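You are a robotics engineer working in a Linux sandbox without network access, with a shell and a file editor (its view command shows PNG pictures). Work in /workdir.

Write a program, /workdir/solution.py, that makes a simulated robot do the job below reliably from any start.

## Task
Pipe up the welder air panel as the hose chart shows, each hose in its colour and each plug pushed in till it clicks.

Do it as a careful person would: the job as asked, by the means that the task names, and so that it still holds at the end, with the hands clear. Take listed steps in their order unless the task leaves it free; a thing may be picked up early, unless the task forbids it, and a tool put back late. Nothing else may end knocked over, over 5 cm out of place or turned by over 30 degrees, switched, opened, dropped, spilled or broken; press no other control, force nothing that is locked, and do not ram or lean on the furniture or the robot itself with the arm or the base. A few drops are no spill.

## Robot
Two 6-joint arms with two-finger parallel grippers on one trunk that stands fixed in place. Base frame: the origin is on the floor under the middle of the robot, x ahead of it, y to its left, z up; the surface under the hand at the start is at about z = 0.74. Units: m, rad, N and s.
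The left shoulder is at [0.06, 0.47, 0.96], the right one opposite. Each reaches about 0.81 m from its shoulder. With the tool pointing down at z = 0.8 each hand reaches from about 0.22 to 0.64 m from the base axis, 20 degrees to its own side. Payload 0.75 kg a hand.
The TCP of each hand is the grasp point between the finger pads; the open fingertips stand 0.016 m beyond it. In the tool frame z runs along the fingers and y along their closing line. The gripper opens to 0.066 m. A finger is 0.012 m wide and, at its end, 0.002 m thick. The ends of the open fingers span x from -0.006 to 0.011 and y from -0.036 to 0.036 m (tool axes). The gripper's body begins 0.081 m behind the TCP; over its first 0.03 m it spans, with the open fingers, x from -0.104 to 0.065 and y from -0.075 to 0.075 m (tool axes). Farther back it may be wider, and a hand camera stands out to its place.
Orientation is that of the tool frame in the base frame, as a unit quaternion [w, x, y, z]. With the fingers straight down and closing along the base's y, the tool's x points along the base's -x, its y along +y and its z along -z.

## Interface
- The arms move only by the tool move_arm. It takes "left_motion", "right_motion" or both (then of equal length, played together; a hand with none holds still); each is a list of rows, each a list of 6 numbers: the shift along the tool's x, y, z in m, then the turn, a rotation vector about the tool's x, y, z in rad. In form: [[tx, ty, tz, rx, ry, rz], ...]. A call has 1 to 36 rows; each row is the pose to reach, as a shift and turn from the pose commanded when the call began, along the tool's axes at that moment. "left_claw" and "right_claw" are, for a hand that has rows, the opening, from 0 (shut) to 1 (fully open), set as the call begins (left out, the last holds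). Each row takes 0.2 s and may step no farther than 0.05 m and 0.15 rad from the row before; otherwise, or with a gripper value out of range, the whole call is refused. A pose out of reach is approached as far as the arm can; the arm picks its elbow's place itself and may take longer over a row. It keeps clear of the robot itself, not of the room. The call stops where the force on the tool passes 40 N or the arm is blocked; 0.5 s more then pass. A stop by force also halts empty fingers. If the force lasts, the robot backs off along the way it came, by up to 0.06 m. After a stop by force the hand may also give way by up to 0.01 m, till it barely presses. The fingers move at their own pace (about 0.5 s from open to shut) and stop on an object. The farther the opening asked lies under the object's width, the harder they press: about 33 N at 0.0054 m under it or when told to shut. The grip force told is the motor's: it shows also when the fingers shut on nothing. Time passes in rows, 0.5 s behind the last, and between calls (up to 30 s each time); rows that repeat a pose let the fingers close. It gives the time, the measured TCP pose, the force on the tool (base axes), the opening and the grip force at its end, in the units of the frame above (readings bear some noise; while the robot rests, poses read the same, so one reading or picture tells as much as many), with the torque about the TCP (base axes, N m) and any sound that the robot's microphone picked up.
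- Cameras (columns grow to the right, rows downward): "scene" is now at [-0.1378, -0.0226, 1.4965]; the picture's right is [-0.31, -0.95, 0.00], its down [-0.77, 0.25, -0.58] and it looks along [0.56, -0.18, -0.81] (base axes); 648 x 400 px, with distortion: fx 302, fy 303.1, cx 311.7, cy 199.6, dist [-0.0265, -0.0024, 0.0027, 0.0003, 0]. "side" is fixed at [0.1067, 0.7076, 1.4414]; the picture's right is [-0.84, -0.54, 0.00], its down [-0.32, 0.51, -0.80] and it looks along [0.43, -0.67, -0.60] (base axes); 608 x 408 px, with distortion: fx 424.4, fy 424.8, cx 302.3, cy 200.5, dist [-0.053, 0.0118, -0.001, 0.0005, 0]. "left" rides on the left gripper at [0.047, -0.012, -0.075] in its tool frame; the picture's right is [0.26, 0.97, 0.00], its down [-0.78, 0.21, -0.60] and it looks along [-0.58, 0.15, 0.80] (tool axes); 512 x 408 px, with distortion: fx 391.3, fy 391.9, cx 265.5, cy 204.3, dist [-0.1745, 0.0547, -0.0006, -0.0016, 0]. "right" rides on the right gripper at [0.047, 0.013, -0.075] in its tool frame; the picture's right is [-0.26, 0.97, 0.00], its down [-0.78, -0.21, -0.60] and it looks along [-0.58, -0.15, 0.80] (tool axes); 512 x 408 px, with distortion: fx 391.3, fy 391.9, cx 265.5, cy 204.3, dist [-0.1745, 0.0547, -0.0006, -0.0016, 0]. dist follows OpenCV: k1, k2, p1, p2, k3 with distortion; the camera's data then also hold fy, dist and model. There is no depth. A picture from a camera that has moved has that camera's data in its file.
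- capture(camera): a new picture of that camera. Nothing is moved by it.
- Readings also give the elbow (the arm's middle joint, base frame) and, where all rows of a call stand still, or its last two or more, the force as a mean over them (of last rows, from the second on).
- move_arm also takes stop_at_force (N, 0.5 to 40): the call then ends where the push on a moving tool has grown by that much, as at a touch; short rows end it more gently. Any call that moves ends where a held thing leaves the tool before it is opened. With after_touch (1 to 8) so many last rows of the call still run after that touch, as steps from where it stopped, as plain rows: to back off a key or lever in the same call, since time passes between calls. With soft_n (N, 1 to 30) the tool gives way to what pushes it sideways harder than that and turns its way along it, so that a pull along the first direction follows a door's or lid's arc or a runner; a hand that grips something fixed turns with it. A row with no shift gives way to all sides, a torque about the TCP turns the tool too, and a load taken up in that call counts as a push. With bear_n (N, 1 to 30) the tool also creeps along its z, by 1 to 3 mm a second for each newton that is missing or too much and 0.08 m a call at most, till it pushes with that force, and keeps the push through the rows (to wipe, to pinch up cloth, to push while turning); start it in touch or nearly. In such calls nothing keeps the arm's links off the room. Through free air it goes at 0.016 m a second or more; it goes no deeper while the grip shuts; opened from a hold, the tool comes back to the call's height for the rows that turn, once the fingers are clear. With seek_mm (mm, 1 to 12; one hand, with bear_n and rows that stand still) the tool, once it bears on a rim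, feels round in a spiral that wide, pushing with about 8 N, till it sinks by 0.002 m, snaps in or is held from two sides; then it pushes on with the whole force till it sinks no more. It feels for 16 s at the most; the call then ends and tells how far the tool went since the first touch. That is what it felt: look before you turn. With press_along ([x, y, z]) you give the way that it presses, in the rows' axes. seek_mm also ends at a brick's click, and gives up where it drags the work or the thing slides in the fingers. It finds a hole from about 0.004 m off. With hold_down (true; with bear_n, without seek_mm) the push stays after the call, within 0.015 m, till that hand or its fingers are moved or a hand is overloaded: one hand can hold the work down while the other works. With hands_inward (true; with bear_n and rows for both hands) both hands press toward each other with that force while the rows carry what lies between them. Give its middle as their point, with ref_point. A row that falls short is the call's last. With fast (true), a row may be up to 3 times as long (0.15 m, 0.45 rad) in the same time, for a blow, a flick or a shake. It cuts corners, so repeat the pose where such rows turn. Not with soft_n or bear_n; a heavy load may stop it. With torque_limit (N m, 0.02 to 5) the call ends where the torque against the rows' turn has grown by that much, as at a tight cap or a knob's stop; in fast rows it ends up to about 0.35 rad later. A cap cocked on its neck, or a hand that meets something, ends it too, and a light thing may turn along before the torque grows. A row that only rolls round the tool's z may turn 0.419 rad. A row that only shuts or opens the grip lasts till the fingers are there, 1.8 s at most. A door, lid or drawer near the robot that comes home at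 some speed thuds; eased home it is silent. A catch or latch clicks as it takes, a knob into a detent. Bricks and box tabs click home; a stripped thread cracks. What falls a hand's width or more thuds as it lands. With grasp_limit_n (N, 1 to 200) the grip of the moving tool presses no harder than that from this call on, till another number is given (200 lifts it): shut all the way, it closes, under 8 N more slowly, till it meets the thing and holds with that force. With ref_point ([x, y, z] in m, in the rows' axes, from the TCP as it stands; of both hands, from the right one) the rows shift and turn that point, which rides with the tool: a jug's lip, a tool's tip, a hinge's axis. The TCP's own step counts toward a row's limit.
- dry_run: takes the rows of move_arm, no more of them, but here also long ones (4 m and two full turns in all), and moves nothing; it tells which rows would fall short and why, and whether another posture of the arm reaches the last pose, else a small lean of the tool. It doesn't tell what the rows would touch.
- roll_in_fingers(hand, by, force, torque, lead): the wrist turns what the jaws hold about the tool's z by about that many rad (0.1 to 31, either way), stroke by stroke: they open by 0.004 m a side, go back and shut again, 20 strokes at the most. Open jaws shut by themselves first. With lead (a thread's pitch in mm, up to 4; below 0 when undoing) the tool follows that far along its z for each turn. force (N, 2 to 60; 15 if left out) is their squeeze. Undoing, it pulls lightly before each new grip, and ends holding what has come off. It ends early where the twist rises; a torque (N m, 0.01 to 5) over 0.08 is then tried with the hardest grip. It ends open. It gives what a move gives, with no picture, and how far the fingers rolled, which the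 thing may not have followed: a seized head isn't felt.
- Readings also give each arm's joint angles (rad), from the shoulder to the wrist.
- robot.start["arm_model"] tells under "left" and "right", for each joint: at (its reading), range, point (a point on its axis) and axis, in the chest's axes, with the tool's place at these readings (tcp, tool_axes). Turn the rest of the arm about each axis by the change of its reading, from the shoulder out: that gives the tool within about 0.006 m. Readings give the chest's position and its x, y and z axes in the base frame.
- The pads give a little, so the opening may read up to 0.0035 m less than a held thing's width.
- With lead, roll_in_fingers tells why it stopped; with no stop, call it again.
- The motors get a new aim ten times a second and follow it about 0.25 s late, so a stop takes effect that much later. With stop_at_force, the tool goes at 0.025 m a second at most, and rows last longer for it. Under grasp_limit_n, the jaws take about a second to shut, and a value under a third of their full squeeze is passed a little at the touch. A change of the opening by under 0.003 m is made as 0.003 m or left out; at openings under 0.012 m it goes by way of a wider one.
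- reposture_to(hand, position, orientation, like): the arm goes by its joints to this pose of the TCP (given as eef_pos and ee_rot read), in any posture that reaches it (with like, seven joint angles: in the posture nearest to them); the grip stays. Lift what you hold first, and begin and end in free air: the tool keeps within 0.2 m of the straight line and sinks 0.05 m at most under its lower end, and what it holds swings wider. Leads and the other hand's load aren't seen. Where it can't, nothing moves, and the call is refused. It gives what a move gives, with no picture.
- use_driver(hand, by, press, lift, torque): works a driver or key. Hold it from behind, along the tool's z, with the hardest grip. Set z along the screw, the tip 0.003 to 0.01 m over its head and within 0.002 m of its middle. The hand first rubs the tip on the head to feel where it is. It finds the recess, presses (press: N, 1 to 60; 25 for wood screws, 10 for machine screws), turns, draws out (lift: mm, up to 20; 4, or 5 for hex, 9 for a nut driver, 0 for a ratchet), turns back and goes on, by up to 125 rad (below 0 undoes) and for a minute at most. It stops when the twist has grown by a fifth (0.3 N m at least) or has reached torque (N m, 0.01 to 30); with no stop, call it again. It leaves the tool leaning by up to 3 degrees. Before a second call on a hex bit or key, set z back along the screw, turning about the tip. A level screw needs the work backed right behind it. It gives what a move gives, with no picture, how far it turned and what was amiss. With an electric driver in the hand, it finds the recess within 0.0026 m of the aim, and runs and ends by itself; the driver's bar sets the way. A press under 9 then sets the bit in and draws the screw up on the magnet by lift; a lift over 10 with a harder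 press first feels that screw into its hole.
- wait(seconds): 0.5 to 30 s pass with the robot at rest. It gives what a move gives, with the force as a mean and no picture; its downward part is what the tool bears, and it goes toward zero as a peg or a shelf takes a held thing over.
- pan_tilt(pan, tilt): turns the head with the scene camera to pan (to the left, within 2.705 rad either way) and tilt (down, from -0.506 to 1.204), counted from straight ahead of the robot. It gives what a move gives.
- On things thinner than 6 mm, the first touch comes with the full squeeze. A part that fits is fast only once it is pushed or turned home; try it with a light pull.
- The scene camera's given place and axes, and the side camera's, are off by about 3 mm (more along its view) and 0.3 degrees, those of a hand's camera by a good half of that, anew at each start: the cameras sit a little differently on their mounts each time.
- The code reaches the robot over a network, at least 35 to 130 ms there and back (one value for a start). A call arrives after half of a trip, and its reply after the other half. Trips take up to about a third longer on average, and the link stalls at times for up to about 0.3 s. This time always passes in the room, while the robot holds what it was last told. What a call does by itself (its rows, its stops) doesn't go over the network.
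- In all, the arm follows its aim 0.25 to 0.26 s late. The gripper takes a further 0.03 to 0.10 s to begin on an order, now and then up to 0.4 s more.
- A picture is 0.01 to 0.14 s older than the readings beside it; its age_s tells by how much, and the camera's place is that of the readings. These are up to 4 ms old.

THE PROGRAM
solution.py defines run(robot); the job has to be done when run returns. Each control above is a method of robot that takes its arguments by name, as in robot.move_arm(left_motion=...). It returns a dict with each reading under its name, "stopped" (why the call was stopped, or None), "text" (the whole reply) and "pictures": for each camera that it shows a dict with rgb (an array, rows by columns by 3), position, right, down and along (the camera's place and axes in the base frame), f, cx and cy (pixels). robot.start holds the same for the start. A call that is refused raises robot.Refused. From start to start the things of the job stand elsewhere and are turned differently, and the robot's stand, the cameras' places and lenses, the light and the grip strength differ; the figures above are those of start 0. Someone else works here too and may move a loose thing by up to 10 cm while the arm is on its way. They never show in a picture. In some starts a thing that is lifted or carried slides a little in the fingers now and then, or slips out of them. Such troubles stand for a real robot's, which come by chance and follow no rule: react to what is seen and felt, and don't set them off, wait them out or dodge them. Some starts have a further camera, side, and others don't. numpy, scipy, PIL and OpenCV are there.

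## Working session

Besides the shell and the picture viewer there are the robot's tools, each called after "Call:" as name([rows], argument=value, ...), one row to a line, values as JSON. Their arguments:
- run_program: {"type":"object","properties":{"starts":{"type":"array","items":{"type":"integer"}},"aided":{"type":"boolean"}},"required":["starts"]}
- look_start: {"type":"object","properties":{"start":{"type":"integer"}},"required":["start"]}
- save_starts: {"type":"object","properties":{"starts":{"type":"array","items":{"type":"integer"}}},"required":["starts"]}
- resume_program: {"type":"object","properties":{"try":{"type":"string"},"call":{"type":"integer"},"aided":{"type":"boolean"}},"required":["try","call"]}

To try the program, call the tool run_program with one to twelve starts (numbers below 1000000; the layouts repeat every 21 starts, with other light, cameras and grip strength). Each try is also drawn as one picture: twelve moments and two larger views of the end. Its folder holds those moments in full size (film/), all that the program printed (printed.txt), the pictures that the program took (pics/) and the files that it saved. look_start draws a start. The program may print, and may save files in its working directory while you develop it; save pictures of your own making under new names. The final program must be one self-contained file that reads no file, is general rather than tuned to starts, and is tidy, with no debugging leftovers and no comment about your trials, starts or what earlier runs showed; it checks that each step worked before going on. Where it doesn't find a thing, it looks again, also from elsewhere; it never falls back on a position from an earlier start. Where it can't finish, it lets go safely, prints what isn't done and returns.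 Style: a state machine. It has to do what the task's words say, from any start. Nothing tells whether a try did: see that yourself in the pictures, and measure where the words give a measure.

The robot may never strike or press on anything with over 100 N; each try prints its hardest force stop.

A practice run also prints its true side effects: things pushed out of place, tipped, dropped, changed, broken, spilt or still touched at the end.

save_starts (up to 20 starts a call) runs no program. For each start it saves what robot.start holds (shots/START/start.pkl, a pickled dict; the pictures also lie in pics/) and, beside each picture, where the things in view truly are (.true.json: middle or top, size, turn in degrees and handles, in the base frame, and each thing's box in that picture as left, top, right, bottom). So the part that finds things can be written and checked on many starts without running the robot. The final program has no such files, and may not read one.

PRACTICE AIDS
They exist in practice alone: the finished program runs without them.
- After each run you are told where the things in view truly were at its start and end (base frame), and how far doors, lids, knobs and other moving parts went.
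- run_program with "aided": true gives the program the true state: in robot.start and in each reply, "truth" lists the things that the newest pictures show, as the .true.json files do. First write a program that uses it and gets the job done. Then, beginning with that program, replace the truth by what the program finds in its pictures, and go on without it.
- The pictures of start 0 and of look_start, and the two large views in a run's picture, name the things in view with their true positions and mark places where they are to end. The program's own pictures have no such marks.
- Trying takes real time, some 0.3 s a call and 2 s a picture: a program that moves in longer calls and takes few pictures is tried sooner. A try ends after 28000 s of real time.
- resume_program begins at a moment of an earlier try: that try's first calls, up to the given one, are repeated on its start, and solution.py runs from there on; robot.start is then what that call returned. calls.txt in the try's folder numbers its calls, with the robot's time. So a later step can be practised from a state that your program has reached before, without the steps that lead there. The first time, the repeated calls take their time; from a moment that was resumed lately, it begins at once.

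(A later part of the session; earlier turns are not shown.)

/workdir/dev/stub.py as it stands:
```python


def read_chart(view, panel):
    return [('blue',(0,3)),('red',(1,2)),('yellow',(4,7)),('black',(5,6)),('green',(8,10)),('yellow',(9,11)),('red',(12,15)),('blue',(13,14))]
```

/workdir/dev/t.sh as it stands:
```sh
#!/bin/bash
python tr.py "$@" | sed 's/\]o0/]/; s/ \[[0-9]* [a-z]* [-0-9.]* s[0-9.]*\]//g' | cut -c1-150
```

Call:
run_program(starts=[146,147,148,149,150,151,152,153,154,155,156,157])

```text
start 146: the program ran to its end; ended at 1024 s after 728 calls; force stops 8, the hardest at 40 N; side effects: none; picture: runs/037_start146/film.png
truly, at the start (base frame, m): blue air hose middle [0.352, 0.183, 0.744]; blue hose plug middle [0.455, 0.227, 0.748], turned -77.0 degrees; blue hose plug middle [0.467, 0.183, 0.748], turned -81.0 degrees; red air hose middle [0.277, 0.243, 0.744]; red hose plug middle [0.369, 0.313, 0.748], turned -64.0 degrees; red hose plug middle [0.386, 0.267, 0.748], turned -64.0 degrees; yellow air hose middle [0.321, 0.11, 0.744]; yellow hose plug middle [0.431, 0.134, 0.748], turned -91.0 degrees; yellow hose plug middle [0.431, 0.086, 0.748], turned -91.0 degrees; black air hose middle [0.306, -0.129, 0.744]; black hose plug middle [0.41, -0.084, 0.748], turned -79.0 degrees; black hose plug middle [0.42, -0.131, 0.748], turned -79.0 degrees; green air hose middle [0.306, -0.005, 0.744]; green hose plug middle [0.415, 0.026, 0.748], turned -86.0 degrees; green hose plug middle [0.418, -0.022, 0.748], turned -86.0 degrees; yellow air hose middle [0.321, -0.277, 0.746]
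truly, at the end (base frame, m): blue air hose middle [0.443, 0.233, 0.782]; blue hose plug middle [0.539, 0.163, 0.79], turned -91.0 degrees; blue hose plug middle [0.538, 0.301, 0.791], turned -90.0 degrees; red air hose middle [0.43, 0.232, 0.77]; red hose plug middle [0.539, 0.259, 0.79], turned -90.0 degrees; red hose plug middle [0.538, 0.205, 0.79], turned -90.0 degrees; yellow air hose middle [0.435, 0.045, 0.773]; yellow hose plug middle [0.539, 0.121, 0.79], turned -89.0 degrees; yellow hose plug middle [0.539, -0.029, 0.79], turned -91.0 degrees; black air hose middle [0.433, 0.044, 0.777]; black hose plug middle [0.538, 0.013, 0.79], turned -90.0 degrees; black hose plug middle [0.539, 0.066, 0.79], turned -88.0 degrees; green air hose middle [0.43, -0.12, 0.771]; green hose plug middle [0.537, -0.071, 0.79], turned -90.0 degrees; green hose plug middle [0.538, -0.167, 0.79], turned -90.0 degrees; yellow air hose middle [0.441, -0.164, 0.78]
ALL seated 16 setbacks 2 clock 1024 real 1887

start 147: the program ran to its end; ended at 1705 s after 1156 calls; force stops 5, the hardest at 40 N; side effects: none; picture: runs/037_start147/film.png
truly, at the start (base frame, m): blue air hose middle [0.273, 0.181, 0.744]; blue hose plug middle [0.351, 0.263, 0.748], turned -56.0 degrees; blue hose plug middle [0.378, 0.223, 0.748], turned -56.0 degrees; red air hose middle [0.315, 0.291, 0.744]; red hose plug middle [0.413, 0.341, 0.748], turned -70.0 degrees; red hose plug middle [0.43, 0.296, 0.748], turned -70.0 degrees; yellow air hose middle [0.285, 0.08, 0.744]; yellow hose plug middle [0.363, 0.162, 0.748], turned -56.0 degrees; yellow hose plug middle [0.39, 0.123, 0.748], turned -56.0 degrees; black air hose middle [0.383, -0.053, 0.744]; black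 hose plug middle [0.493, -0.024, 0.748], turned -87.0 degrees; black hose plug middle [0.495, -0.072, 0.748], turned -87.0 degrees; green air hose middle [0.356, 0.123, 0.753]; green hose plug middle [0.462, 0.094, 0.748], turned -113.0 degrees; green hose plug middle [0.443, 0.051, 0.748], turned -113.0 degrees; yellow air hose middle [0.395, -0.258, 0.744]
truly, at the end (base frame, m): blue air hose middle [0.44, 0.282, 0.779]; blue hose plug middle [0.539, 0.214, 0.79], turned -91.0 degrees; blue hose plug middle [0.539, 0.35, 0.79], turned -88.0 degrees; red air hose middle [0.433, 0.292, 0.776]; red hose plug middle [0.538, 0.255, 0.79], turned -90.0 degrees; red hose plug middle [0.539, 0.309, 0.79], turned -90.0 degrees; yellow air hose middle [0.445, 0.096, 0.781]; yellow hose plug middle [0.539, 0.021, 0.79], turned -91.0 degrees; yellow hose plug middle [0.537, 0.17, 0.79], turned -89.0 degrees; black air hose middle [0.429, 0.08, 0.778]; black hose plug middle [0.539, 0.063, 0.79], turned 90.0 degrees; black hose plug middle [0.538, 0.117, 0.79], turned 90.0 degrees; green air hose middle [0.44, -0.08, 0.786]; green hose plug middle [0.539, -0.117, 0.79], turned -90.0 degrees; green hose plug middle [0.538, -0.021, 0.79], turned -90.0 degrees; yellow air hose middle [0.439, -0.118, 0.786]
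ALL seated 16 setbacks 28 clock 1704 real 3065

start 148: the program ran to its end; ended at 970 s after 669 calls; force stops 1, the hardest at 40 N; side effects: none; picture: runs/037_start148/film.png
truly, at the start (base frame, m): blue air hose middle [0.313, 0.268, 0.744]; blue hose plug middle [0.426, 0.26, 0.748], turned -106.0 degrees; blue hose plug middle [0.413, 0.214, 0.748], turned -106.0 degrees; red air hose middle [0.357, 0.376, 0.744]; red hose plug middle [0.463, 0.418, 0.748], turned -81.0 degrees; red hose plug middle [0.47, 0.37, 0.748], turned -81.0 degrees; yellow air hose middle [0.354, 0.138, 0.744]; yellow hose plug middle [0.464, 0.163, 0.748], turned -90.0 degrees; yellow hose plug middle [0.464, 0.115, 0.748], turned -90.0 degrees; black air hose middle [0.312, -0.058, 0.744]; black hose plug middle [0.419, -0.021, 0.748], turned -83.0 degrees; black hose plug middle [0.425, -0.068, 0.748], turned -83.0 degrees; green air hose middle [0.346, 0.037, 0.744]; green hose plug middle [0.453, 0.074, 0.748], turned -83.0 degrees; green hose plug middle [0.458, 0.027, 0.748], turned -83.0 degrees; yellow air hose middle [0.296, -0.276, 0.744]
truly, at the end (base frame, m): blue air hose middle [0.442, 0.282, 0.777]; blue hose plug middle [0.539, 0.213, 0.79], turned -90.0 degrees; blue hose plug middle [0.538, 0.35, 0.79], turned -89.0 degrees; red air hose middle [0.429, 0.272, 0.776]; red hose plug middle [0.539, 0.309, 0.79], turned -90.0 degrees; red hose plug middle [0.538, 0.255, 0.79], turned -90.0 degrees; yellow air hose middle [0.447, 0.095, 0.782]; yellow hose plug middle [0.538, 0.021, 0.79], turned -91.0 degrees; yellow hose plug middle [0.539, 0.17, 0.79], turned -89.0 degrees; black air hose middle [0.431, 0.089, 0.768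]; black hose plug middle [0.538, 0.117, 0.79], turned -90.0 degrees; black hose plug middle [0.539, 0.063, 0.79], turned -90.0 degrees; green air hose middle [0.431, -0.068, 0.774]; green hose plug middle [0.539, -0.117, 0.79], turned 90.0 degrees; green hose plug middle [0.538, -0.021, 0.79], turned 90.0 degrees; yellow air hose middle [0.44, -0.115, 0.781]
ALL seated 16 setbacks 5 clock 970 real 1698

start 149: the program ran to its end; ended at 976 s after 716 calls; force stops 4, the hardest at 40 N; side effects: none; picture: runs/037_start149/film.png
truly, at the start (base frame, m): blue air hose middle [0.383, 0.117, 0.744]; blue hose plug middle [0.49, 0.154, 0.748], turned -81.0 degrees; blue hose plug middle [0.497, 0.106, 0.748], turned -81.0 degrees; red air hose middle [0.369, 0.217, 0.744]; red hose plug middle [0.473, 0.261, 0.748], turned -79.0 degrees; red hose plug middle [0.482, 0.214, 0.748], turned -79.0 degrees; yellow air hose middle [0.317, 0.027, 0.744]; yellow hose plug middle [0.415, 0.084, 0.748], turned -72.0 degrees; yellow hose plug middle [0.429, 0.038, 0.748], turned -72.0 degrees; black air hose middle [0.292, -0.138, 0.746]; black hose plug middle [0.405, -0.128, 0.748], turned -95.0 degrees; black hose plug middle [0.401, -0.17, 0.748], turned -95.0 degrees; green air hose middle [0.401, -0.112, 0.744]; green hose plug middle [0.512, -0.089, 0.748], turned -90.0 degrees; green hose plug middle [0.511, -0.137, 0.748], turned -90.0 degrees; yellow air hose middle [0.316, -0.346, 0.744]
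truly, at the end (base frame, m): blue air hose middle [0.443, 0.181, 0.781]; blue hose plug middle [0.539, 0.113, 0.79], turned -91.0 degrees; blue hose plug middle [0.539, 0.25, 0.79], turned -89.0 degrees; red air hose middle [0.43, 0.181, 0.769]; red hose plug middle [0.539, 0.209, 0.79], turned -90.0 degrees; red hose plug middle [0.538, 0.155, 0.79], turned -90.0 degrees; yellow air hose middle [0.446, -0.005, 0.789]; yellow hose plug middle [0.539, -0.078, 0.79], turned -92.0 degrees; yellow hose plug middle [0.538, 0.07, 0.79], turned -89.0 degrees; black air hose middle [0.43, -0.011, 0.771]; black hose plug middle [0.538, -0.037, 0.789], turned 90.0 degrees; black hose plug middle [0.539, 0.017, 0.79], turned 90.0 degrees; green air hose middle [0.43, -0.168, 0.776]; green hose plug middle [0.538, -0.217, 0.79], turned 90.0 degrees; green hose plug middle [0.538, -0.121, 0.79], turned 91.0 degrees; yellow air hose middle [0.44, -0.215, 0.784]
ALL seated 16 setbacks 3 clock 976 real 1763

start 150: the program ran to its end; ended at 1017 s after 700 calls; force stops 7, the hardest at 40 N; side effects: none; picture: runs/037_start150/film.png
truly, at the start (base frame, m): blue air hose middle [0.35, 0.272, 0.744]; blue hose plug middle [0.462, 0.258, 0.748], turned -109.0 degrees; blue hose plug middle [0.447, 0.213, 0.748], turned -109.0 degrees; red air hose middle [0.386, 0.437, 0.744]; red hose plug middle [0.496, 0.411, 0.748], turned -116.0 degrees; red hose plug middle [0.476, 0.368, 0.748], turned -116.0 degrees; yellow air hose middle [0.304, 0.116, 0.744]; yellow hose plug middle [0.41, 0.156, 0.748], turned -82.0 degrees; yellow hose plug middle [0.416, 0.109, 0.748], turned -82.0 degrees; black air hose middle [0.361, -0.022, 0.747]; black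 hose plug middle [0.473, -0.021, 0.748], turned -104.0 degrees; black hose plug middle [0.461, -0.068, 0.748], turned -104.0 degrees; green air hose middle [0.38, 0.101, 0.747]; green hose plug middle [0.49, 0.11, 0.748], turned -95.0 degrees; green hose plug middle [0.486, 0.062, 0.748], turned -95.0 degrees; yellow air hose middle [0.3, -0.203, 0.744]
truly, at the end (base frame, m): blue air hose middle [0.449, 0.276, 0.777]; blue hose plug middle [0.538, 0.35, 0.79], turned -89.0 degrees; blue hose plug middle [0.539, 0.213, 0.79], turned -92.0 degrees; red air hose middle [0.431, 0.28, 0.768]; red hose plug middle [0.539, 0.309, 0.79], turned -90.0 degrees; red hose plug middle [0.538, 0.255, 0.79], turned -90.0 degrees; yellow air hose middle [0.435, 0.096, 0.774]; yellow hose plug middle [0.539, 0.171, 0.79], turned -90.0 degrees; yellow hose plug middle [0.539, 0.021, 0.79], turned -91.0 degrees; black air hose middle [0.436, 0.087, 0.78]; black hose plug middle [0.539, 0.063, 0.791], turned -90.0 degrees; black hose plug middle [0.538, 0.117, 0.79], turned -90.0 degrees; green air hose middle [0.441, -0.072, 0.782]; green hose plug middle [0.539, -0.117, 0.79], turned -90.0 degrees; green hose plug middle [0.539, -0.021, 0.79], turned -90.0 degrees; yellow air hose middle [0.432, -0.118, 0.771]
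ALL seated 16 setbacks 1 clock 1017 real 1877

start 151: the program ran to its end; ended at 1068 s after 792 calls; force stops 6, the hardest at 42 N; side effects: none; picture: runs/037_start151/film.png
truly, at the start (base frame, m): blue air hose middle [0.329, 0.33, 0.744]; blue hose plug middle [0.435, 0.371, 0.748], turned -81.0 degrees; blue hose plug middle [0.443, 0.323, 0.748], turned -81.0 degrees; red air hose middle [0.343, 0.455, 0.744]; red hose plug middle [0.453, 0.482, 0.748], turned -88.0 degrees; red hose plug middle [0.455, 0.434, 0.748], turned -88.0 degrees; yellow air hose middle [0.288, 0.261, 0.744]; yellow hose plug middle [0.402, 0.265, 0.748], turned -101.0 degrees; yellow hose plug middle [0.392, 0.218, 0.748], turned -100.0 degrees; black air hose middle [0.309, 0.066, 0.744]; black hose plug middle [0.419, 0.092, 0.748], turned -89.0 degrees; black hose plug middle [0.42, 0.044, 0.748], turned -89.0 degrees; green air hose middle [0.394, 0.183, 0.745]; green hose plug middle [0.473, 0.263, 0.748], turned -91.0 degrees; green hose plug middle [0.47, 0.214, 0.748], turned -93.0 degrees; yellow air hose middle [0.305, -0.153, 0.744]
truly, at the end (base frame, m): blue air hose middle [0.442, 0.382, 0.782]; blue hose plug middle [0.538, 0.313, 0.79], turned -91.0 degrees; blue hose plug middle [0.538, 0.451, 0.79], turned -89.0 degrees; red air hose middle [0.43, 0.382, 0.77]; red hose plug middle [0.539, 0.409, 0.79], turned -90.0 degrees; red hose plug middle [0.538, 0.355, 0.79], turned -90.0 degrees; yellow air hose middle [0.447, 0.195, 0.786]; yellow hose plug middle [0.539, 0.271, 0.79], turned 91.0 degrees; yellow hose plug middle [0.539, 0.121, 0.79], turned 89.0 degrees; black air hose middle [0.429, 0.191, 0.773]; black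 hose plug middle [0.538, 0.217, 0.79], turned -90.0 degrees; black hose plug middle [0.538, 0.163, 0.79], turned -90.0 degrees; green air hose middle [0.454, -0.012, 0.77]; green hose plug middle [0.538, 0.079, 0.79], turned -90.0 degrees; green hose plug middle [0.539, -0.017, 0.79], turned -91.0 degrees; yellow air hose middle [0.439, -0.017, 0.782]
ALL seated 16 setbacks 6 clock 1068 real 1916

start 152: the program ran to its end; ended at 1357 s after 988 calls; force stops 7, the hardest at 40 N; side effects: none; picture: runs/037_start152/film.png
truly, at the start (base frame, m): blue air hose middle [0.304, 0.158, 0.744]; blue hose plug middle [0.415, 0.183, 0.748], turned -90.0 degrees; blue hose plug middle [0.415, 0.135, 0.748], turned -90.0 degrees; red air hose middle [0.314, 0.238, 0.744]; red hose plug middle [0.422, 0.275, 0.748], turned -84.0 degrees; red hose plug middle [0.427, 0.227, 0.748], turned -84.0 degrees; yellow air hose middle [0.287, 0.011, 0.744]; yellow hose plug middle [0.388, 0.061, 0.748], turned -76.0 degrees; yellow hose plug middle [0.399, 0.014, 0.748], turned -76.0 degrees; black air hose middle [0.318, -0.149, 0.744]; black hose plug middle [0.43, -0.134, 0.748], turned -95.0 degrees; black hose plug middle [0.426, -0.181, 0.748], turned -95.0 degrees; green air hose middle [0.398, -0.092, 0.744]; green hose plug middle [0.509, -0.067, 0.748], turned -89.0 degrees; green hose plug middle [0.509, -0.115, 0.748], turned -89.0 degrees; yellow air hose middle [0.381, -0.385, 0.748]
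truly, at the end (base frame, m): blue air hose middle [0.443, 0.182, 0.781]; blue hose plug middle [0.538, 0.113, 0.79], turned -91.0 degrees; blue hose plug middle [0.539, 0.25, 0.79], turned -89.0 degrees; red air hose middle [0.43, 0.181, 0.77]; red hose plug middle [0.539, 0.209, 0.79], turned -90.0 degrees; red hose plug middle [0.538, 0.155, 0.79], turned -90.0 degrees; yellow air hose middle [0.446, -0.004, 0.79]; yellow hose plug middle [0.539, 0.07, 0.79], turned 91.0 degrees; yellow hose plug middle [0.538, -0.078, 0.79], turned 88.0 degrees; black air hose middle [0.428, -0.007, 0.777]; black hose plug middle [0.537, -0.037, 0.789], turned 89.0 degrees; black hose plug middle [0.539, 0.017, 0.79], turned 90.0 degrees; green air hose middle [0.431, -0.169, 0.774]; green hose plug middle [0.539, -0.121, 0.79], turned -89.0 degrees; green hose plug middle [0.539, -0.217, 0.79], turned -90.0 degrees; yellow air hose middle [0.439, -0.217, 0.786]
ALL seated 16 setbacks 12 clock 1357 real 2423

start 153: the program ran to its end; ended at 1345 s after 999 calls; force stops 4, the hardest at 40 N; side effects: none; picture: runs/037_start153/film.png
truly, at the start (base frame, m): blue air hose middle [0.324, 0.179, 0.744]; blue hose plug middle [0.435, 0.201, 0.748], turned -91.0 degrees; blue hose plug middle [0.435, 0.153, 0.748], turned -91.0 degrees; red air hose middle [0.283, 0.332, 0.744]; red hose plug middle [0.396, 0.32, 0.748], turned -108.0 degrees; red hose plug middle [0.381, 0.275, 0.748], turned -108.0 degrees; yellow air hose middle [0.397, 0.081, 0.744]; yellow hose plug middle [0.508, 0.104, 0.748], turned -91.0 degrees; yellow hose plug middle [0.507, 0.056, 0.748], turned -91.0 degrees; black air hose middle [0.388, -0.097, 0.744];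 black hose plug middle [0.501, -0.082, 0.748], turned -95.0 degrees; black hose plug middle [0.497, -0.13, 0.748], turned -95.0 degrees; green air hose middle [0.302, 0.002, 0.744]; green hose plug middle [0.415, 0.002, 0.748], turned -102.0 degrees; green hose plug middle [0.405, -0.045, 0.748], turned -102.0 degrees; yellow air hose middle [0.307, -0.292, 0.747]
truly, at the end (base frame, m): blue air hose middle [0.431, 0.233, 0.786]; blue hose plug middle [0.538, 0.164, 0.79], turned 89.0 degrees; blue hose plug middle [0.539, 0.301, 0.79], turned 91.0 degrees; red air hose middle [0.429, 0.232, 0.782]; red hose plug middle [0.539, 0.205, 0.79], turned 90.0 degrees; red hose plug middle [0.539, 0.259, 0.79], turned 90.0 degrees; yellow air hose middle [0.446, 0.046, 0.783]; yellow hose plug middle [0.539, -0.028, 0.79], turned -92.0 degrees; yellow hose plug middle [0.539, 0.121, 0.79], turned -89.0 degrees; black air hose middle [0.434, 0.037, 0.771]; black hose plug middle [0.538, 0.013, 0.79], turned -91.0 degrees; black hose plug middle [0.539, 0.067, 0.79], turned -90.0 degrees; green air hose middle [0.43, -0.118, 0.779]; green hose plug middle [0.539, -0.167, 0.79], turned 90.0 degrees; green hose plug middle [0.538, -0.071, 0.79], turned 90.0 degrees; yellow air hose middle [0.44, -0.168, 0.784]
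ALL seated 16 setbacks 12 clock 1345 real 2388

start 154: the program ran to its end; ended at 1194 s after 806 calls; force stops 4, the hardest at 40 N; side effects: none; picture: runs/037_start154/film.png
truly, at the start (base frame, m): blue air hose middle [0.273, 0.274, 0.744]; blue hose plug middle [0.373, 0.327, 0.748], turned -74.0 degrees; blue hose plug middle [0.386, 0.281, 0.748], turned -74.0 degrees; red air hose middle [0.382, 0.425, 0.744]; red hose plug middle [0.493, 0.401, 0.748], turned -114.0 degrees; red hose plug middle [0.473, 0.357, 0.748], turned -114.0 degrees; yellow air hose middle [0.401, 0.172, 0.744]; yellow hose plug middle [0.512, 0.197, 0.748], turned -90.0 degrees; yellow hose plug middle [0.512, 0.149, 0.748], turned -90.0 degrees; black air hose middle [0.363, -0.006, 0.744]; black hose plug middle [0.474, 0.016, 0.748], turned -91.0 degrees; black hose plug middle [0.473, -0.032, 0.748], turned -91.0 degrees; green air hose middle [0.315, 0.095, 0.744]; green hose plug middle [0.423, 0.128, 0.748], turned -85.0 degrees; green hose plug middle [0.427, 0.08, 0.748], turned -85.0 degrees; yellow air hose middle [0.333, -0.206, 0.744]
truly, at the end (base frame, m): blue air hose middle [0.442, 0.332, 0.781]; blue hose plug middle [0.538, 0.263, 0.79], turned -91.0 degrees; blue hose plug middle [0.539, 0.4, 0.79], turned -88.0 degrees; red air hose middle [0.43, 0.331, 0.769]; red hose plug middle [0.538, 0.359, 0.79], turned -90.0 degrees; red hose plug middle [0.538, 0.305, 0.79], turned -90.0 degrees; yellow air hose middle [0.435, 0.146, 0.77]; yellow hose plug middle [0.538, 0.221, 0.79], turned -89.0 degrees; yellow hose plug middle [0.539, 0.071, 0.79], turned -91.0 degrees; black air hose middle [0.433, 0.14, 0.776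]; black hose plug middle [0.539, 0.113, 0.79], turned -91.0 degrees; black hose plug middle [0.539, 0.167, 0.79], turned -89.0 degrees; green air hose middle [0.432, -0.019, 0.769]; green hose plug middle [0.539, 0.029, 0.79], turned -90.0 degrees; green hose plug middle [0.538, -0.067, 0.79], turned -89.0 degrees; yellow air hose middle [0.441, -0.065, 0.777]
ALL seated 16 setbacks 5 clock 1194 real 2109

start 155: the program ran to its end; ended at 1355 s after 928 calls; force stops 5, the hardest at 40 N; side effects: none; picture: runs/037_start155/film.png
truly, at the start (base frame, m): blue air hose middle [0.382, 0.161, 0.744]; blue hose plug middle [0.496, 0.162, 0.748], turned -102.0 degrees; blue hose plug middle [0.486, 0.115, 0.748], turned -102.0 degrees; red air hose middle [0.363, 0.281, 0.744]; red hose plug middle [0.467, 0.327, 0.748], turned -78.0 degrees; red hose plug middle [0.477, 0.28, 0.748], turned -78.0 degrees; yellow air hose middle [0.278, 0.004, 0.747]; yellow hose plug middle [0.382, 0.051, 0.749], turned -77.0 degrees; yellow hose plug middle [0.39, 0.004, 0.748], turned -79.0 degrees; black air hose middle [0.383, -0.116, 0.744]; black hose plug middle [0.496, -0.127, 0.748], turned -108.0 degrees; black hose plug middle [0.481, -0.172, 0.748], turned -108.0 degrees; green air hose middle [0.383, 0.006, 0.744]; green hose plug middle [0.497, 0.007, 0.748], turned -103.0 degrees; green hose plug middle [0.487, -0.04, 0.748], turned -102.0 degrees; yellow air hose middle [0.272, -0.395, 0.744]
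truly, at the end (base frame, m): blue air hose middle [0.443, 0.18, 0.78]; blue hose plug middle [0.539, 0.113, 0.79], turned -91.0 degrees; blue hose plug middle [0.538, 0.25, 0.79], turned -89.0 degrees; red air hose middle [0.43, 0.181, 0.769]; red hose plug middle [0.539, 0.209, 0.79], turned -90.0 degrees; red hose plug middle [0.538, 0.155, 0.79], turned -90.0 degrees; yellow air hose middle [0.446, -0.004, 0.783]; yellow hose plug middle [0.538, -0.078, 0.79], turned -92.0 degrees; yellow hose plug middle [0.539, 0.07, 0.79], turned -89.0 degrees; black air hose middle [0.43, -0.009, 0.768]; black hose plug middle [0.539, 0.017, 0.79], turned -90.0 degrees; black hose plug middle [0.538, -0.037, 0.789], turned -90.0 degrees; green air hose middle [0.43, -0.168, 0.776]; green hose plug middle [0.538, -0.217, 0.79], turned 90.0 degrees; green hose plug middle [0.539, -0.121, 0.79], turned 90.0 degrees; yellow air hose middle [0.44, -0.216, 0.783]
ALL seated 16 setbacks 10 clock 1355 real 2355

start 156: the program ran to its end; ended at 1212 s after 912 calls; force stops 0; side effects: none; picture: runs/037_start156/film.png
truly, at the start (base frame, m): blue air hose middle [0.311, 0.125, 0.744]; blue hose plug middle [0.422, 0.153, 0.748], turned -88.0 degrees; blue hose plug middle [0.423, 0.105, 0.748], turned -88.0 degrees; red air hose middle [0.274, 0.29, 0.744]; red hose plug middle [0.387, 0.278, 0.748], turned -108.0 degrees; red hose plug middle [0.372, 0.233, 0.748], turned -108.0 degrees; yellow air hose middle [0.365, 0.009, 0.748]; yellow hose plug middle [0.461, 0.061, 0.748], turned -71.0 degrees; yellow hose plug middle [0.471, 0.043, 0.748], turned -66.0 degrees; black air hose middle [0.329, -0.082, 0.744]; black hose plug middle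 [0.436, -0.128, 0.748], turned -125.0 degrees; black hose plug middle [0.398, -0.169, 0.748], turned -127.0 degrees; green air hose middle [0.338, 0.021, 0.753]; green hose plug middle [0.437, -0.02, 0.75], turned 77.0 degrees; green hose plug middle [0.426, -0.043, 0.749], turned 46.0 degrees; yellow air hose middle [0.38, -0.383, 0.744]
truly, at the end (base frame, m): blue air hose middle [0.442, 0.18, 0.781]; blue hose plug middle [0.539, 0.113, 0.79], turned -91.0 degrees; blue hose plug middle [0.538, 0.25, 0.79], turned -88.0 degrees; red air hose middle [0.43, 0.181, 0.769]; red hose plug middle [0.538, 0.209, 0.79], turned -91.0 degrees; red hose plug middle [0.538, 0.155, 0.79], turned -90.0 degrees; yellow air hose middle [0.446, -0.004, 0.785]; yellow hose plug middle [0.538, -0.078, 0.79], turned -92.0 degrees; yellow hose plug middle [0.539, 0.071, 0.79], turned -89.0 degrees; black air hose middle [0.431, -0.009, 0.768]; black hose plug middle [0.538, 0.017, 0.79], turned -90.0 degrees; black hose plug middle [0.539, -0.037, 0.789], turned -89.0 degrees; green air hose middle [0.43, -0.168, 0.775]; green hose plug middle [0.537, -0.217, 0.79], turned 90.0 degrees; green hose plug middle [0.538, -0.121, 0.79], turned 90.0 degrees; yellow air hose middle [0.439, -0.215, 0.783]
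ALL seated 16 setbacks 9 clock 1212 real 2076

start 157: the program ran to its end; ended at 1235 s after 858 calls; force stops 2, the hardest at 40 N; side effects: none; picture: runs/037_start157/film.png
truly, at the start (base frame, m): blue air hose middle [0.312, 0.276, 0.749]; blue hose plug middle [0.419, 0.293, 0.749], turned 106.0 degrees; blue hose plug middle [0.414, 0.238, 0.748], turned 64.0 degrees; red air hose middle [0.268, 0.319, 0.744]; red hose plug middle [0.369, 0.367, 0.748], turned -77.0 degrees; red hose plug middle [0.382, 0.321, 0.748], turned -77.0 degrees; yellow air hose middle [0.34, 0.202, 0.744]; yellow hose plug middle [0.448, 0.169, 0.748], turned -120.0 degrees; yellow hose plug middle [0.424, 0.127, 0.748], turned -118.0 degrees; black air hose middle [0.392, -0.045, 0.744]; black hose plug middle [0.503, -0.025, 0.748], turned -92.0 degrees; black hose plug middle [0.501, -0.073, 0.748], turned -92.0 degrees; green air hose middle [0.349, 0.031, 0.744]; green hose plug middle [0.453, 0.077, 0.748], turned -78.0 degrees; green hose plug middle [0.463, 0.03, 0.748], turned -78.0 degrees; yellow air hose middle [0.319, -0.185, 0.752]
truly, at the end (base frame, m): blue air hose middle [0.442, 0.282, 0.786]; blue hose plug middle [0.539, 0.351, 0.79], turned 91.0 degrees; blue hose plug middle [0.537, 0.213, 0.79], turned 90.0 degrees; red air hose middle [0.429, 0.282, 0.774]; red hose plug middle [0.538, 0.309, 0.79], turned -89.0 degrees; red hose plug middle [0.538, 0.255, 0.79], turned -90.0 degrees; yellow air hose middle [0.447, 0.096, 0.782]; yellow hose plug middle [0.538, 0.022, 0.79], turned -92.0 degrees; yellow hose plug middle [0.539, 0.171, 0.79], turned -89.0 degrees; black air hose middle [0.43, 0.089, 0.77];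 black hose plug middle [0.538, 0.117, 0.79], turned -90.0 degrees; black hose plug middle [0.539, 0.063, 0.79], turned -90.0 degrees; green air hose middle [0.437, -0.07, 0.781]; green hose plug middle [0.539, -0.116, 0.79], turned -92.0 degrees; green hose plug middle [0.539, -0.021, 0.79], turned -89.0 degrees; yellow air hose middle [0.432, -0.118, 0.776]
ALL seated 16 setbacks 10 clock 1234 real 2154
```

```bash
cd /workdir && cat build.sh && wc -l src/* && diff -r src src_037 && echo same && ls runs | tail -15
```

```text
#!/bin/bash
# usage: build.sh LIMIT [extra files]   (dev build)   |   build.sh final
cd /workdir
if [ "$1" = final ]; then cat src/[a-z]_*.py > solution.py; exit; fi
L=$1; shift
python - "$L" "$@" <<'P'
import sys,glob
s=''.join(open(f).read() for f in sorted(glob.glob('src/[a-z]_*.py')))
if 'def read_chart' not in s: s+=open('dev/stub.py').read()
s+=open('dev/tail.py').read().replace('LIMIT_PLACEHOLDER',sys.argv[1]).replace('EXTRA_PLACEHOLDER',''.join(open(f).read() for f in sys.argv[2:]))
open('solution.py','w').write(s); compile(s,'s','exec')
P
   242 src/a_base.py
   103 src/b_panel.py
   388 src/b_plug.py
    57 src/b_sheet.py
   318 src/c_arm.py
   568 src/d_plan.py
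   617 src/e_job.py
  2293 total
same
034_start136
035_start138
036_start138
037_start146
037_start147
037_start148
037_start149
037_start150
037_start151
037_start152
037_start153
037_start154
037_start155
037_start156
037_start157
```

```bash
cd /workdir/dev && ./t.sh 037_start147 | cut -c1-220 | head -150
```

```text
red1 t=53 #21 l 0.00 c0.1 at [-138 341 7]/21/2 s1.00 leash 91 >[-140 488 8] g4.4
black5 t=88 #40 l 0.25 c1.8 at [-57 -24 8]/3/1 s0.93 leash 121 >[-140 328 8] g5.1
yellow11 t=125 #59 r 0.00 c0.0 at [-45 -283 8]/0/0 s0.98 leash 97 >[-141 -48 8] g4.4
blue13 t=159 #77 r 0.55 c0.5 at [-117 -347 7]/-14/1 s0.96 >[-48 -355 8] g14.6 {-0.5,-0.1>16.0 f24/16!}
blue14 t=191 #106 r 0.55 c0.4 at [-101 -392 8]/-52/-0 s0.94 g14.6 {0.4,-0.8>16.0 f24/15!}
red12 t=226 #135 r 0.55 c0.0 at [-121 -187 7]/-8/0 s0.96 >[-28 -143 8]o1 g14.6 {-0.6,-0.4>17.0 f32/17!}
red15 t=260 #166 r 0.55 r-0.06 k-0.2 o32 c2.6 at [-44 -118 7]/28/1 s1.00 g15.0 {0.5,-0.5>16.4 f50/16 STOP! STOP}
yellow11 t=302 #200 r 0.55 c0.0 at [-145 -70 7]/0/1 s1.00 >[-63 -51 8] g15.0 {0.9,0.1>15.4 f32/16!}
yellow9 t=338 #230 r 0.55 r-0.06 c0.4 at [-138 -64 7]/96/1 s0.99 g14.5 {-0.3,0.1>16.5 f41/17 STOP STOP!}
green8 t=387 #264 l 0.65 r0.06 c3.0 at [-106 51 7]/-22/0 s0.97 >[-39 68 8]o1 g15.0 {0.1,-0.1>16.5 f41/16!}
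 RECALL green10 t=421 #295
green8 t=439 #301 r 0.65 r0.24 c1.0 at [-14 -20 50]/-1/-1 s0.87 RECALLED g14.5 {?,?>-18.3 f22/-6 pop}
 SET_DOWN green8 t=448 #311 [none]
yellow7 t=469 #320 l 0.00 c1.9 at [-188 160 7]/19/-0 s1.00 leash 49 >[-140 368 8] g4.3 [none]
green8 t=508 #341 l 0.00 c0.1 at [-186 -81 8]/-60/3 s1.00 leash 91 >[-140 112 8] g4.6 [none]
green8 t=536 #357 l 0.65 c2.3 at [-141 100 8]/18/9 s1.01 >[-55 89 8]o1 g14.6 {-0.8,-0.2>14.4 f24/17!}
 RECALL green10 t=568 #387
green8 t=584 #393 r 0.65 r0.24 c0.9 at [-15 -21 50]/-0/-0 s0.87 RECALLED g14.6 {?,?>4.1 f22/-18 pop}
 SET_DOWN green8 t=594 #403 [none]
green8 t=615 #412 l 0.00 c0.3 at [-129 -3 8]/-2/10 s0.97 leash 121 >[-140 112 8] g4.8 [none]
green8 t=647 #430 l 0.65 r0.06 o21 c10.3 at [-110 103 7]/3/1 s0.95 >[-48 79 8]o1 g14.5 {-2.4,1.2>17.1 f50/15!}
green10 t=693 #465 r 0.65 r-0.12 c5.7 at [-83 112 7]/60/1 s0.95 g15.0 {1.0,-0.4>17.6 f41/15!}
black5 t=737 #497 l 0.45 r0.06 k0.2 o32 c2.6 at [-105 270 6]/-4/2 s0.75 >[-71 247 8]o1 g30.9
 !t=737 #497 grasp: the fingers closed to 30.9 mm
black5 t=765 #512 l 0.55 r-0.12 k0.4 o37 c7.1 at [-97 277 8]/-0/1 s0.81 >[-71 247 8]o1 g26.5
 !t=765 #512 grasp: the fingers closed to 26.5 mm
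blue0 t=796 #528 l 0.00 c0.0 at [-159 242 7]/34/1 s1.00 leash 97 >[-140 208 8] g4.4
blue0 t=824 #545 l 0.00 c1.7 at [-127 233 7]/8/0 s0.99 leash 55 >[-140 208 8] g4.4
 !t=855 #563 plan: there is no room for the fingers x10
black5 t=918 #579 l 0.00 c30.9 at [-83 299 7]/14/1 s0.86 leash 121 >[-140 152 8] g9.4
 !t=918 #579 grasp: the fingers closed to 9.4 mm
black6 t=949 #596 l 0.00 c30.9 at [-100 359 7]/19/1 s0.90 leash 121 >[-140 128 8] g9.4
 !t=949 #596 grasp: the fingers closed to 9.4 mm
black5 t=978 #613 l 0.00 c31.9 at [-82 299 6]/13/1 s0.94 leash 67 >[-140 152 8] g8.2
 !t=978 #613 grasp: the fingers closed to 8.2 mm
black6 t=1008 #630 l 0.00 o17 c7.6 at [-97 349 7]/15/2 s0.88 leash 37 >[-140 128 8] g4.4
black6 t=1040 #648 l 0.55 c0.1 at [-145 166 7]/25/-3 s0.85 >[-48 163 8] g15.0 {-1.2,-1.2>18.3 f50/16!}
 RECALL black5 t=1078 #682
black6 t=1088 #686 l 0.65 c0.2 at [-11 63 50]/1/-1 s0.61 RECALLED g15.0 {?,?>-6.5 f22/-6 pop}
 SET_DOWN black6 t=1098 #696 [none]
black6 t=1111 #703 l 0.00 c0.0 at [-122 37 7]/16/1 s0.92 leash 103 >[-140 152 8] g4.8 [none]
black6 t=1143 #722 l 0.55 r0.06 c0.3 at [-125 123 7]/-5/1 s0.87 >[-40 153 8] g15.0 {1.4,-1.2>18.0 f50/15! STOP}
 RECALL black5 t=1181 #756
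black6 t=1194 #762 l 0.65 c0.2 at [-12 63 50]/0/-2 s0.63 RECALLED g14.6 {?,?>-31.0 f38/-2 pop}
 SET_DOWN black6 t=1205 #774 [none]
black6 t=1217 #781 l 0.00 c0.0 at [-125 51 8]/7/2 s0.90 leash 97 >[-140 128 8] g4.3 [none]
black6 t=1247 #799 l 0.55 o21 c6.5 at [-133 136 7]/13/1 s0.69 >[-32 143 8] g14.5 {-1.1,0.1>17.3 f32/15!}
 RECALL black5 t=1281 #828
black6 t=1291 #832 l 0.55 c0.1 at [-14 64 50]/-0/0 s0.65 RECALLED g14.5 {?,?>-8.0 f22/-7 pop}
 SET_DOWN black6 t=1301 #842 [none]
black6 t=1313 #849 l 0.00 c0.1 at [-107 27 7]/-13/1 s0.90 leash 109 >[-140 152 8] g4.3 [none]
black6 t=1348 #869 l 0.65 c0.2 at [-140 125 7]/-7/1 s0.86 >[-63 183 8] g15.0 {-0.7,1.0>18.1 f32/13!}
black5 t=1383 #898 l 0.55 c0.1 at [-161 251 8]/70/-9 s0.92 g14.5 {-1.0,-0.2>17.9 f32/16!}
yellow4 t=1420 #928 l 0.65 r0.06 c0.4 at [-113 286 7]/9/1 s0.97 >[-71 301 8]o1 g14.5 {0.8,0.3>16.1 f24/14!}
yellow7 t=1452 #956 l 0.65 c0.5 at [-69 332 8]/48/0 s0.98 g14.6 {0.9,-0.5>16.4 f32/15!}
blue0 t=1495 #990 l 0.45 r-0.12 o21 c12.8 at [-114 234 6]/25/2 s0.89 >[-48 251 8] g5.4
 !t=1495 #990 grasp: the fingers closed to 5.4 mm
blue0 t=1516 #1003 l 0.55 r-0.12 o21 c12.7 at [-91 252 7]/40/2 s0.88 >[-40 261 8] g8.8
 !t=1516 #1003 grasp: the fingers closed to 8.8 mm
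blue3 t=1535 #1014 l 0.55 r0.06 o21 c5.4 at [-72 262 8]/32/-4 s0.98 >[-28 283 8] g14.5 {-0.2,0.6>17.0 f32/15!}
blue0 t=1573 #1046 l 0.55 c4.1 at [-199 308 7]/123/1 s1.00 g14.5 {0.4,0.1>15.7 f32/14!}
red1 t=1612 #1077 l b-1 0.65 r0.06 o21 c4.7 at [-124 507 7]/27/1 s0.97 >[-71 439 8]o1 g14.5 {0.9,0.5>17.0 f41/13!}
red2 t=1652 #1108 l 0.55 c0.3 at [-116 476 6]/64/2 s1.01 g14.6 {0.3,0.0>14.7 f24/15!}
 INSPECT  t=1677 #1133 [
```

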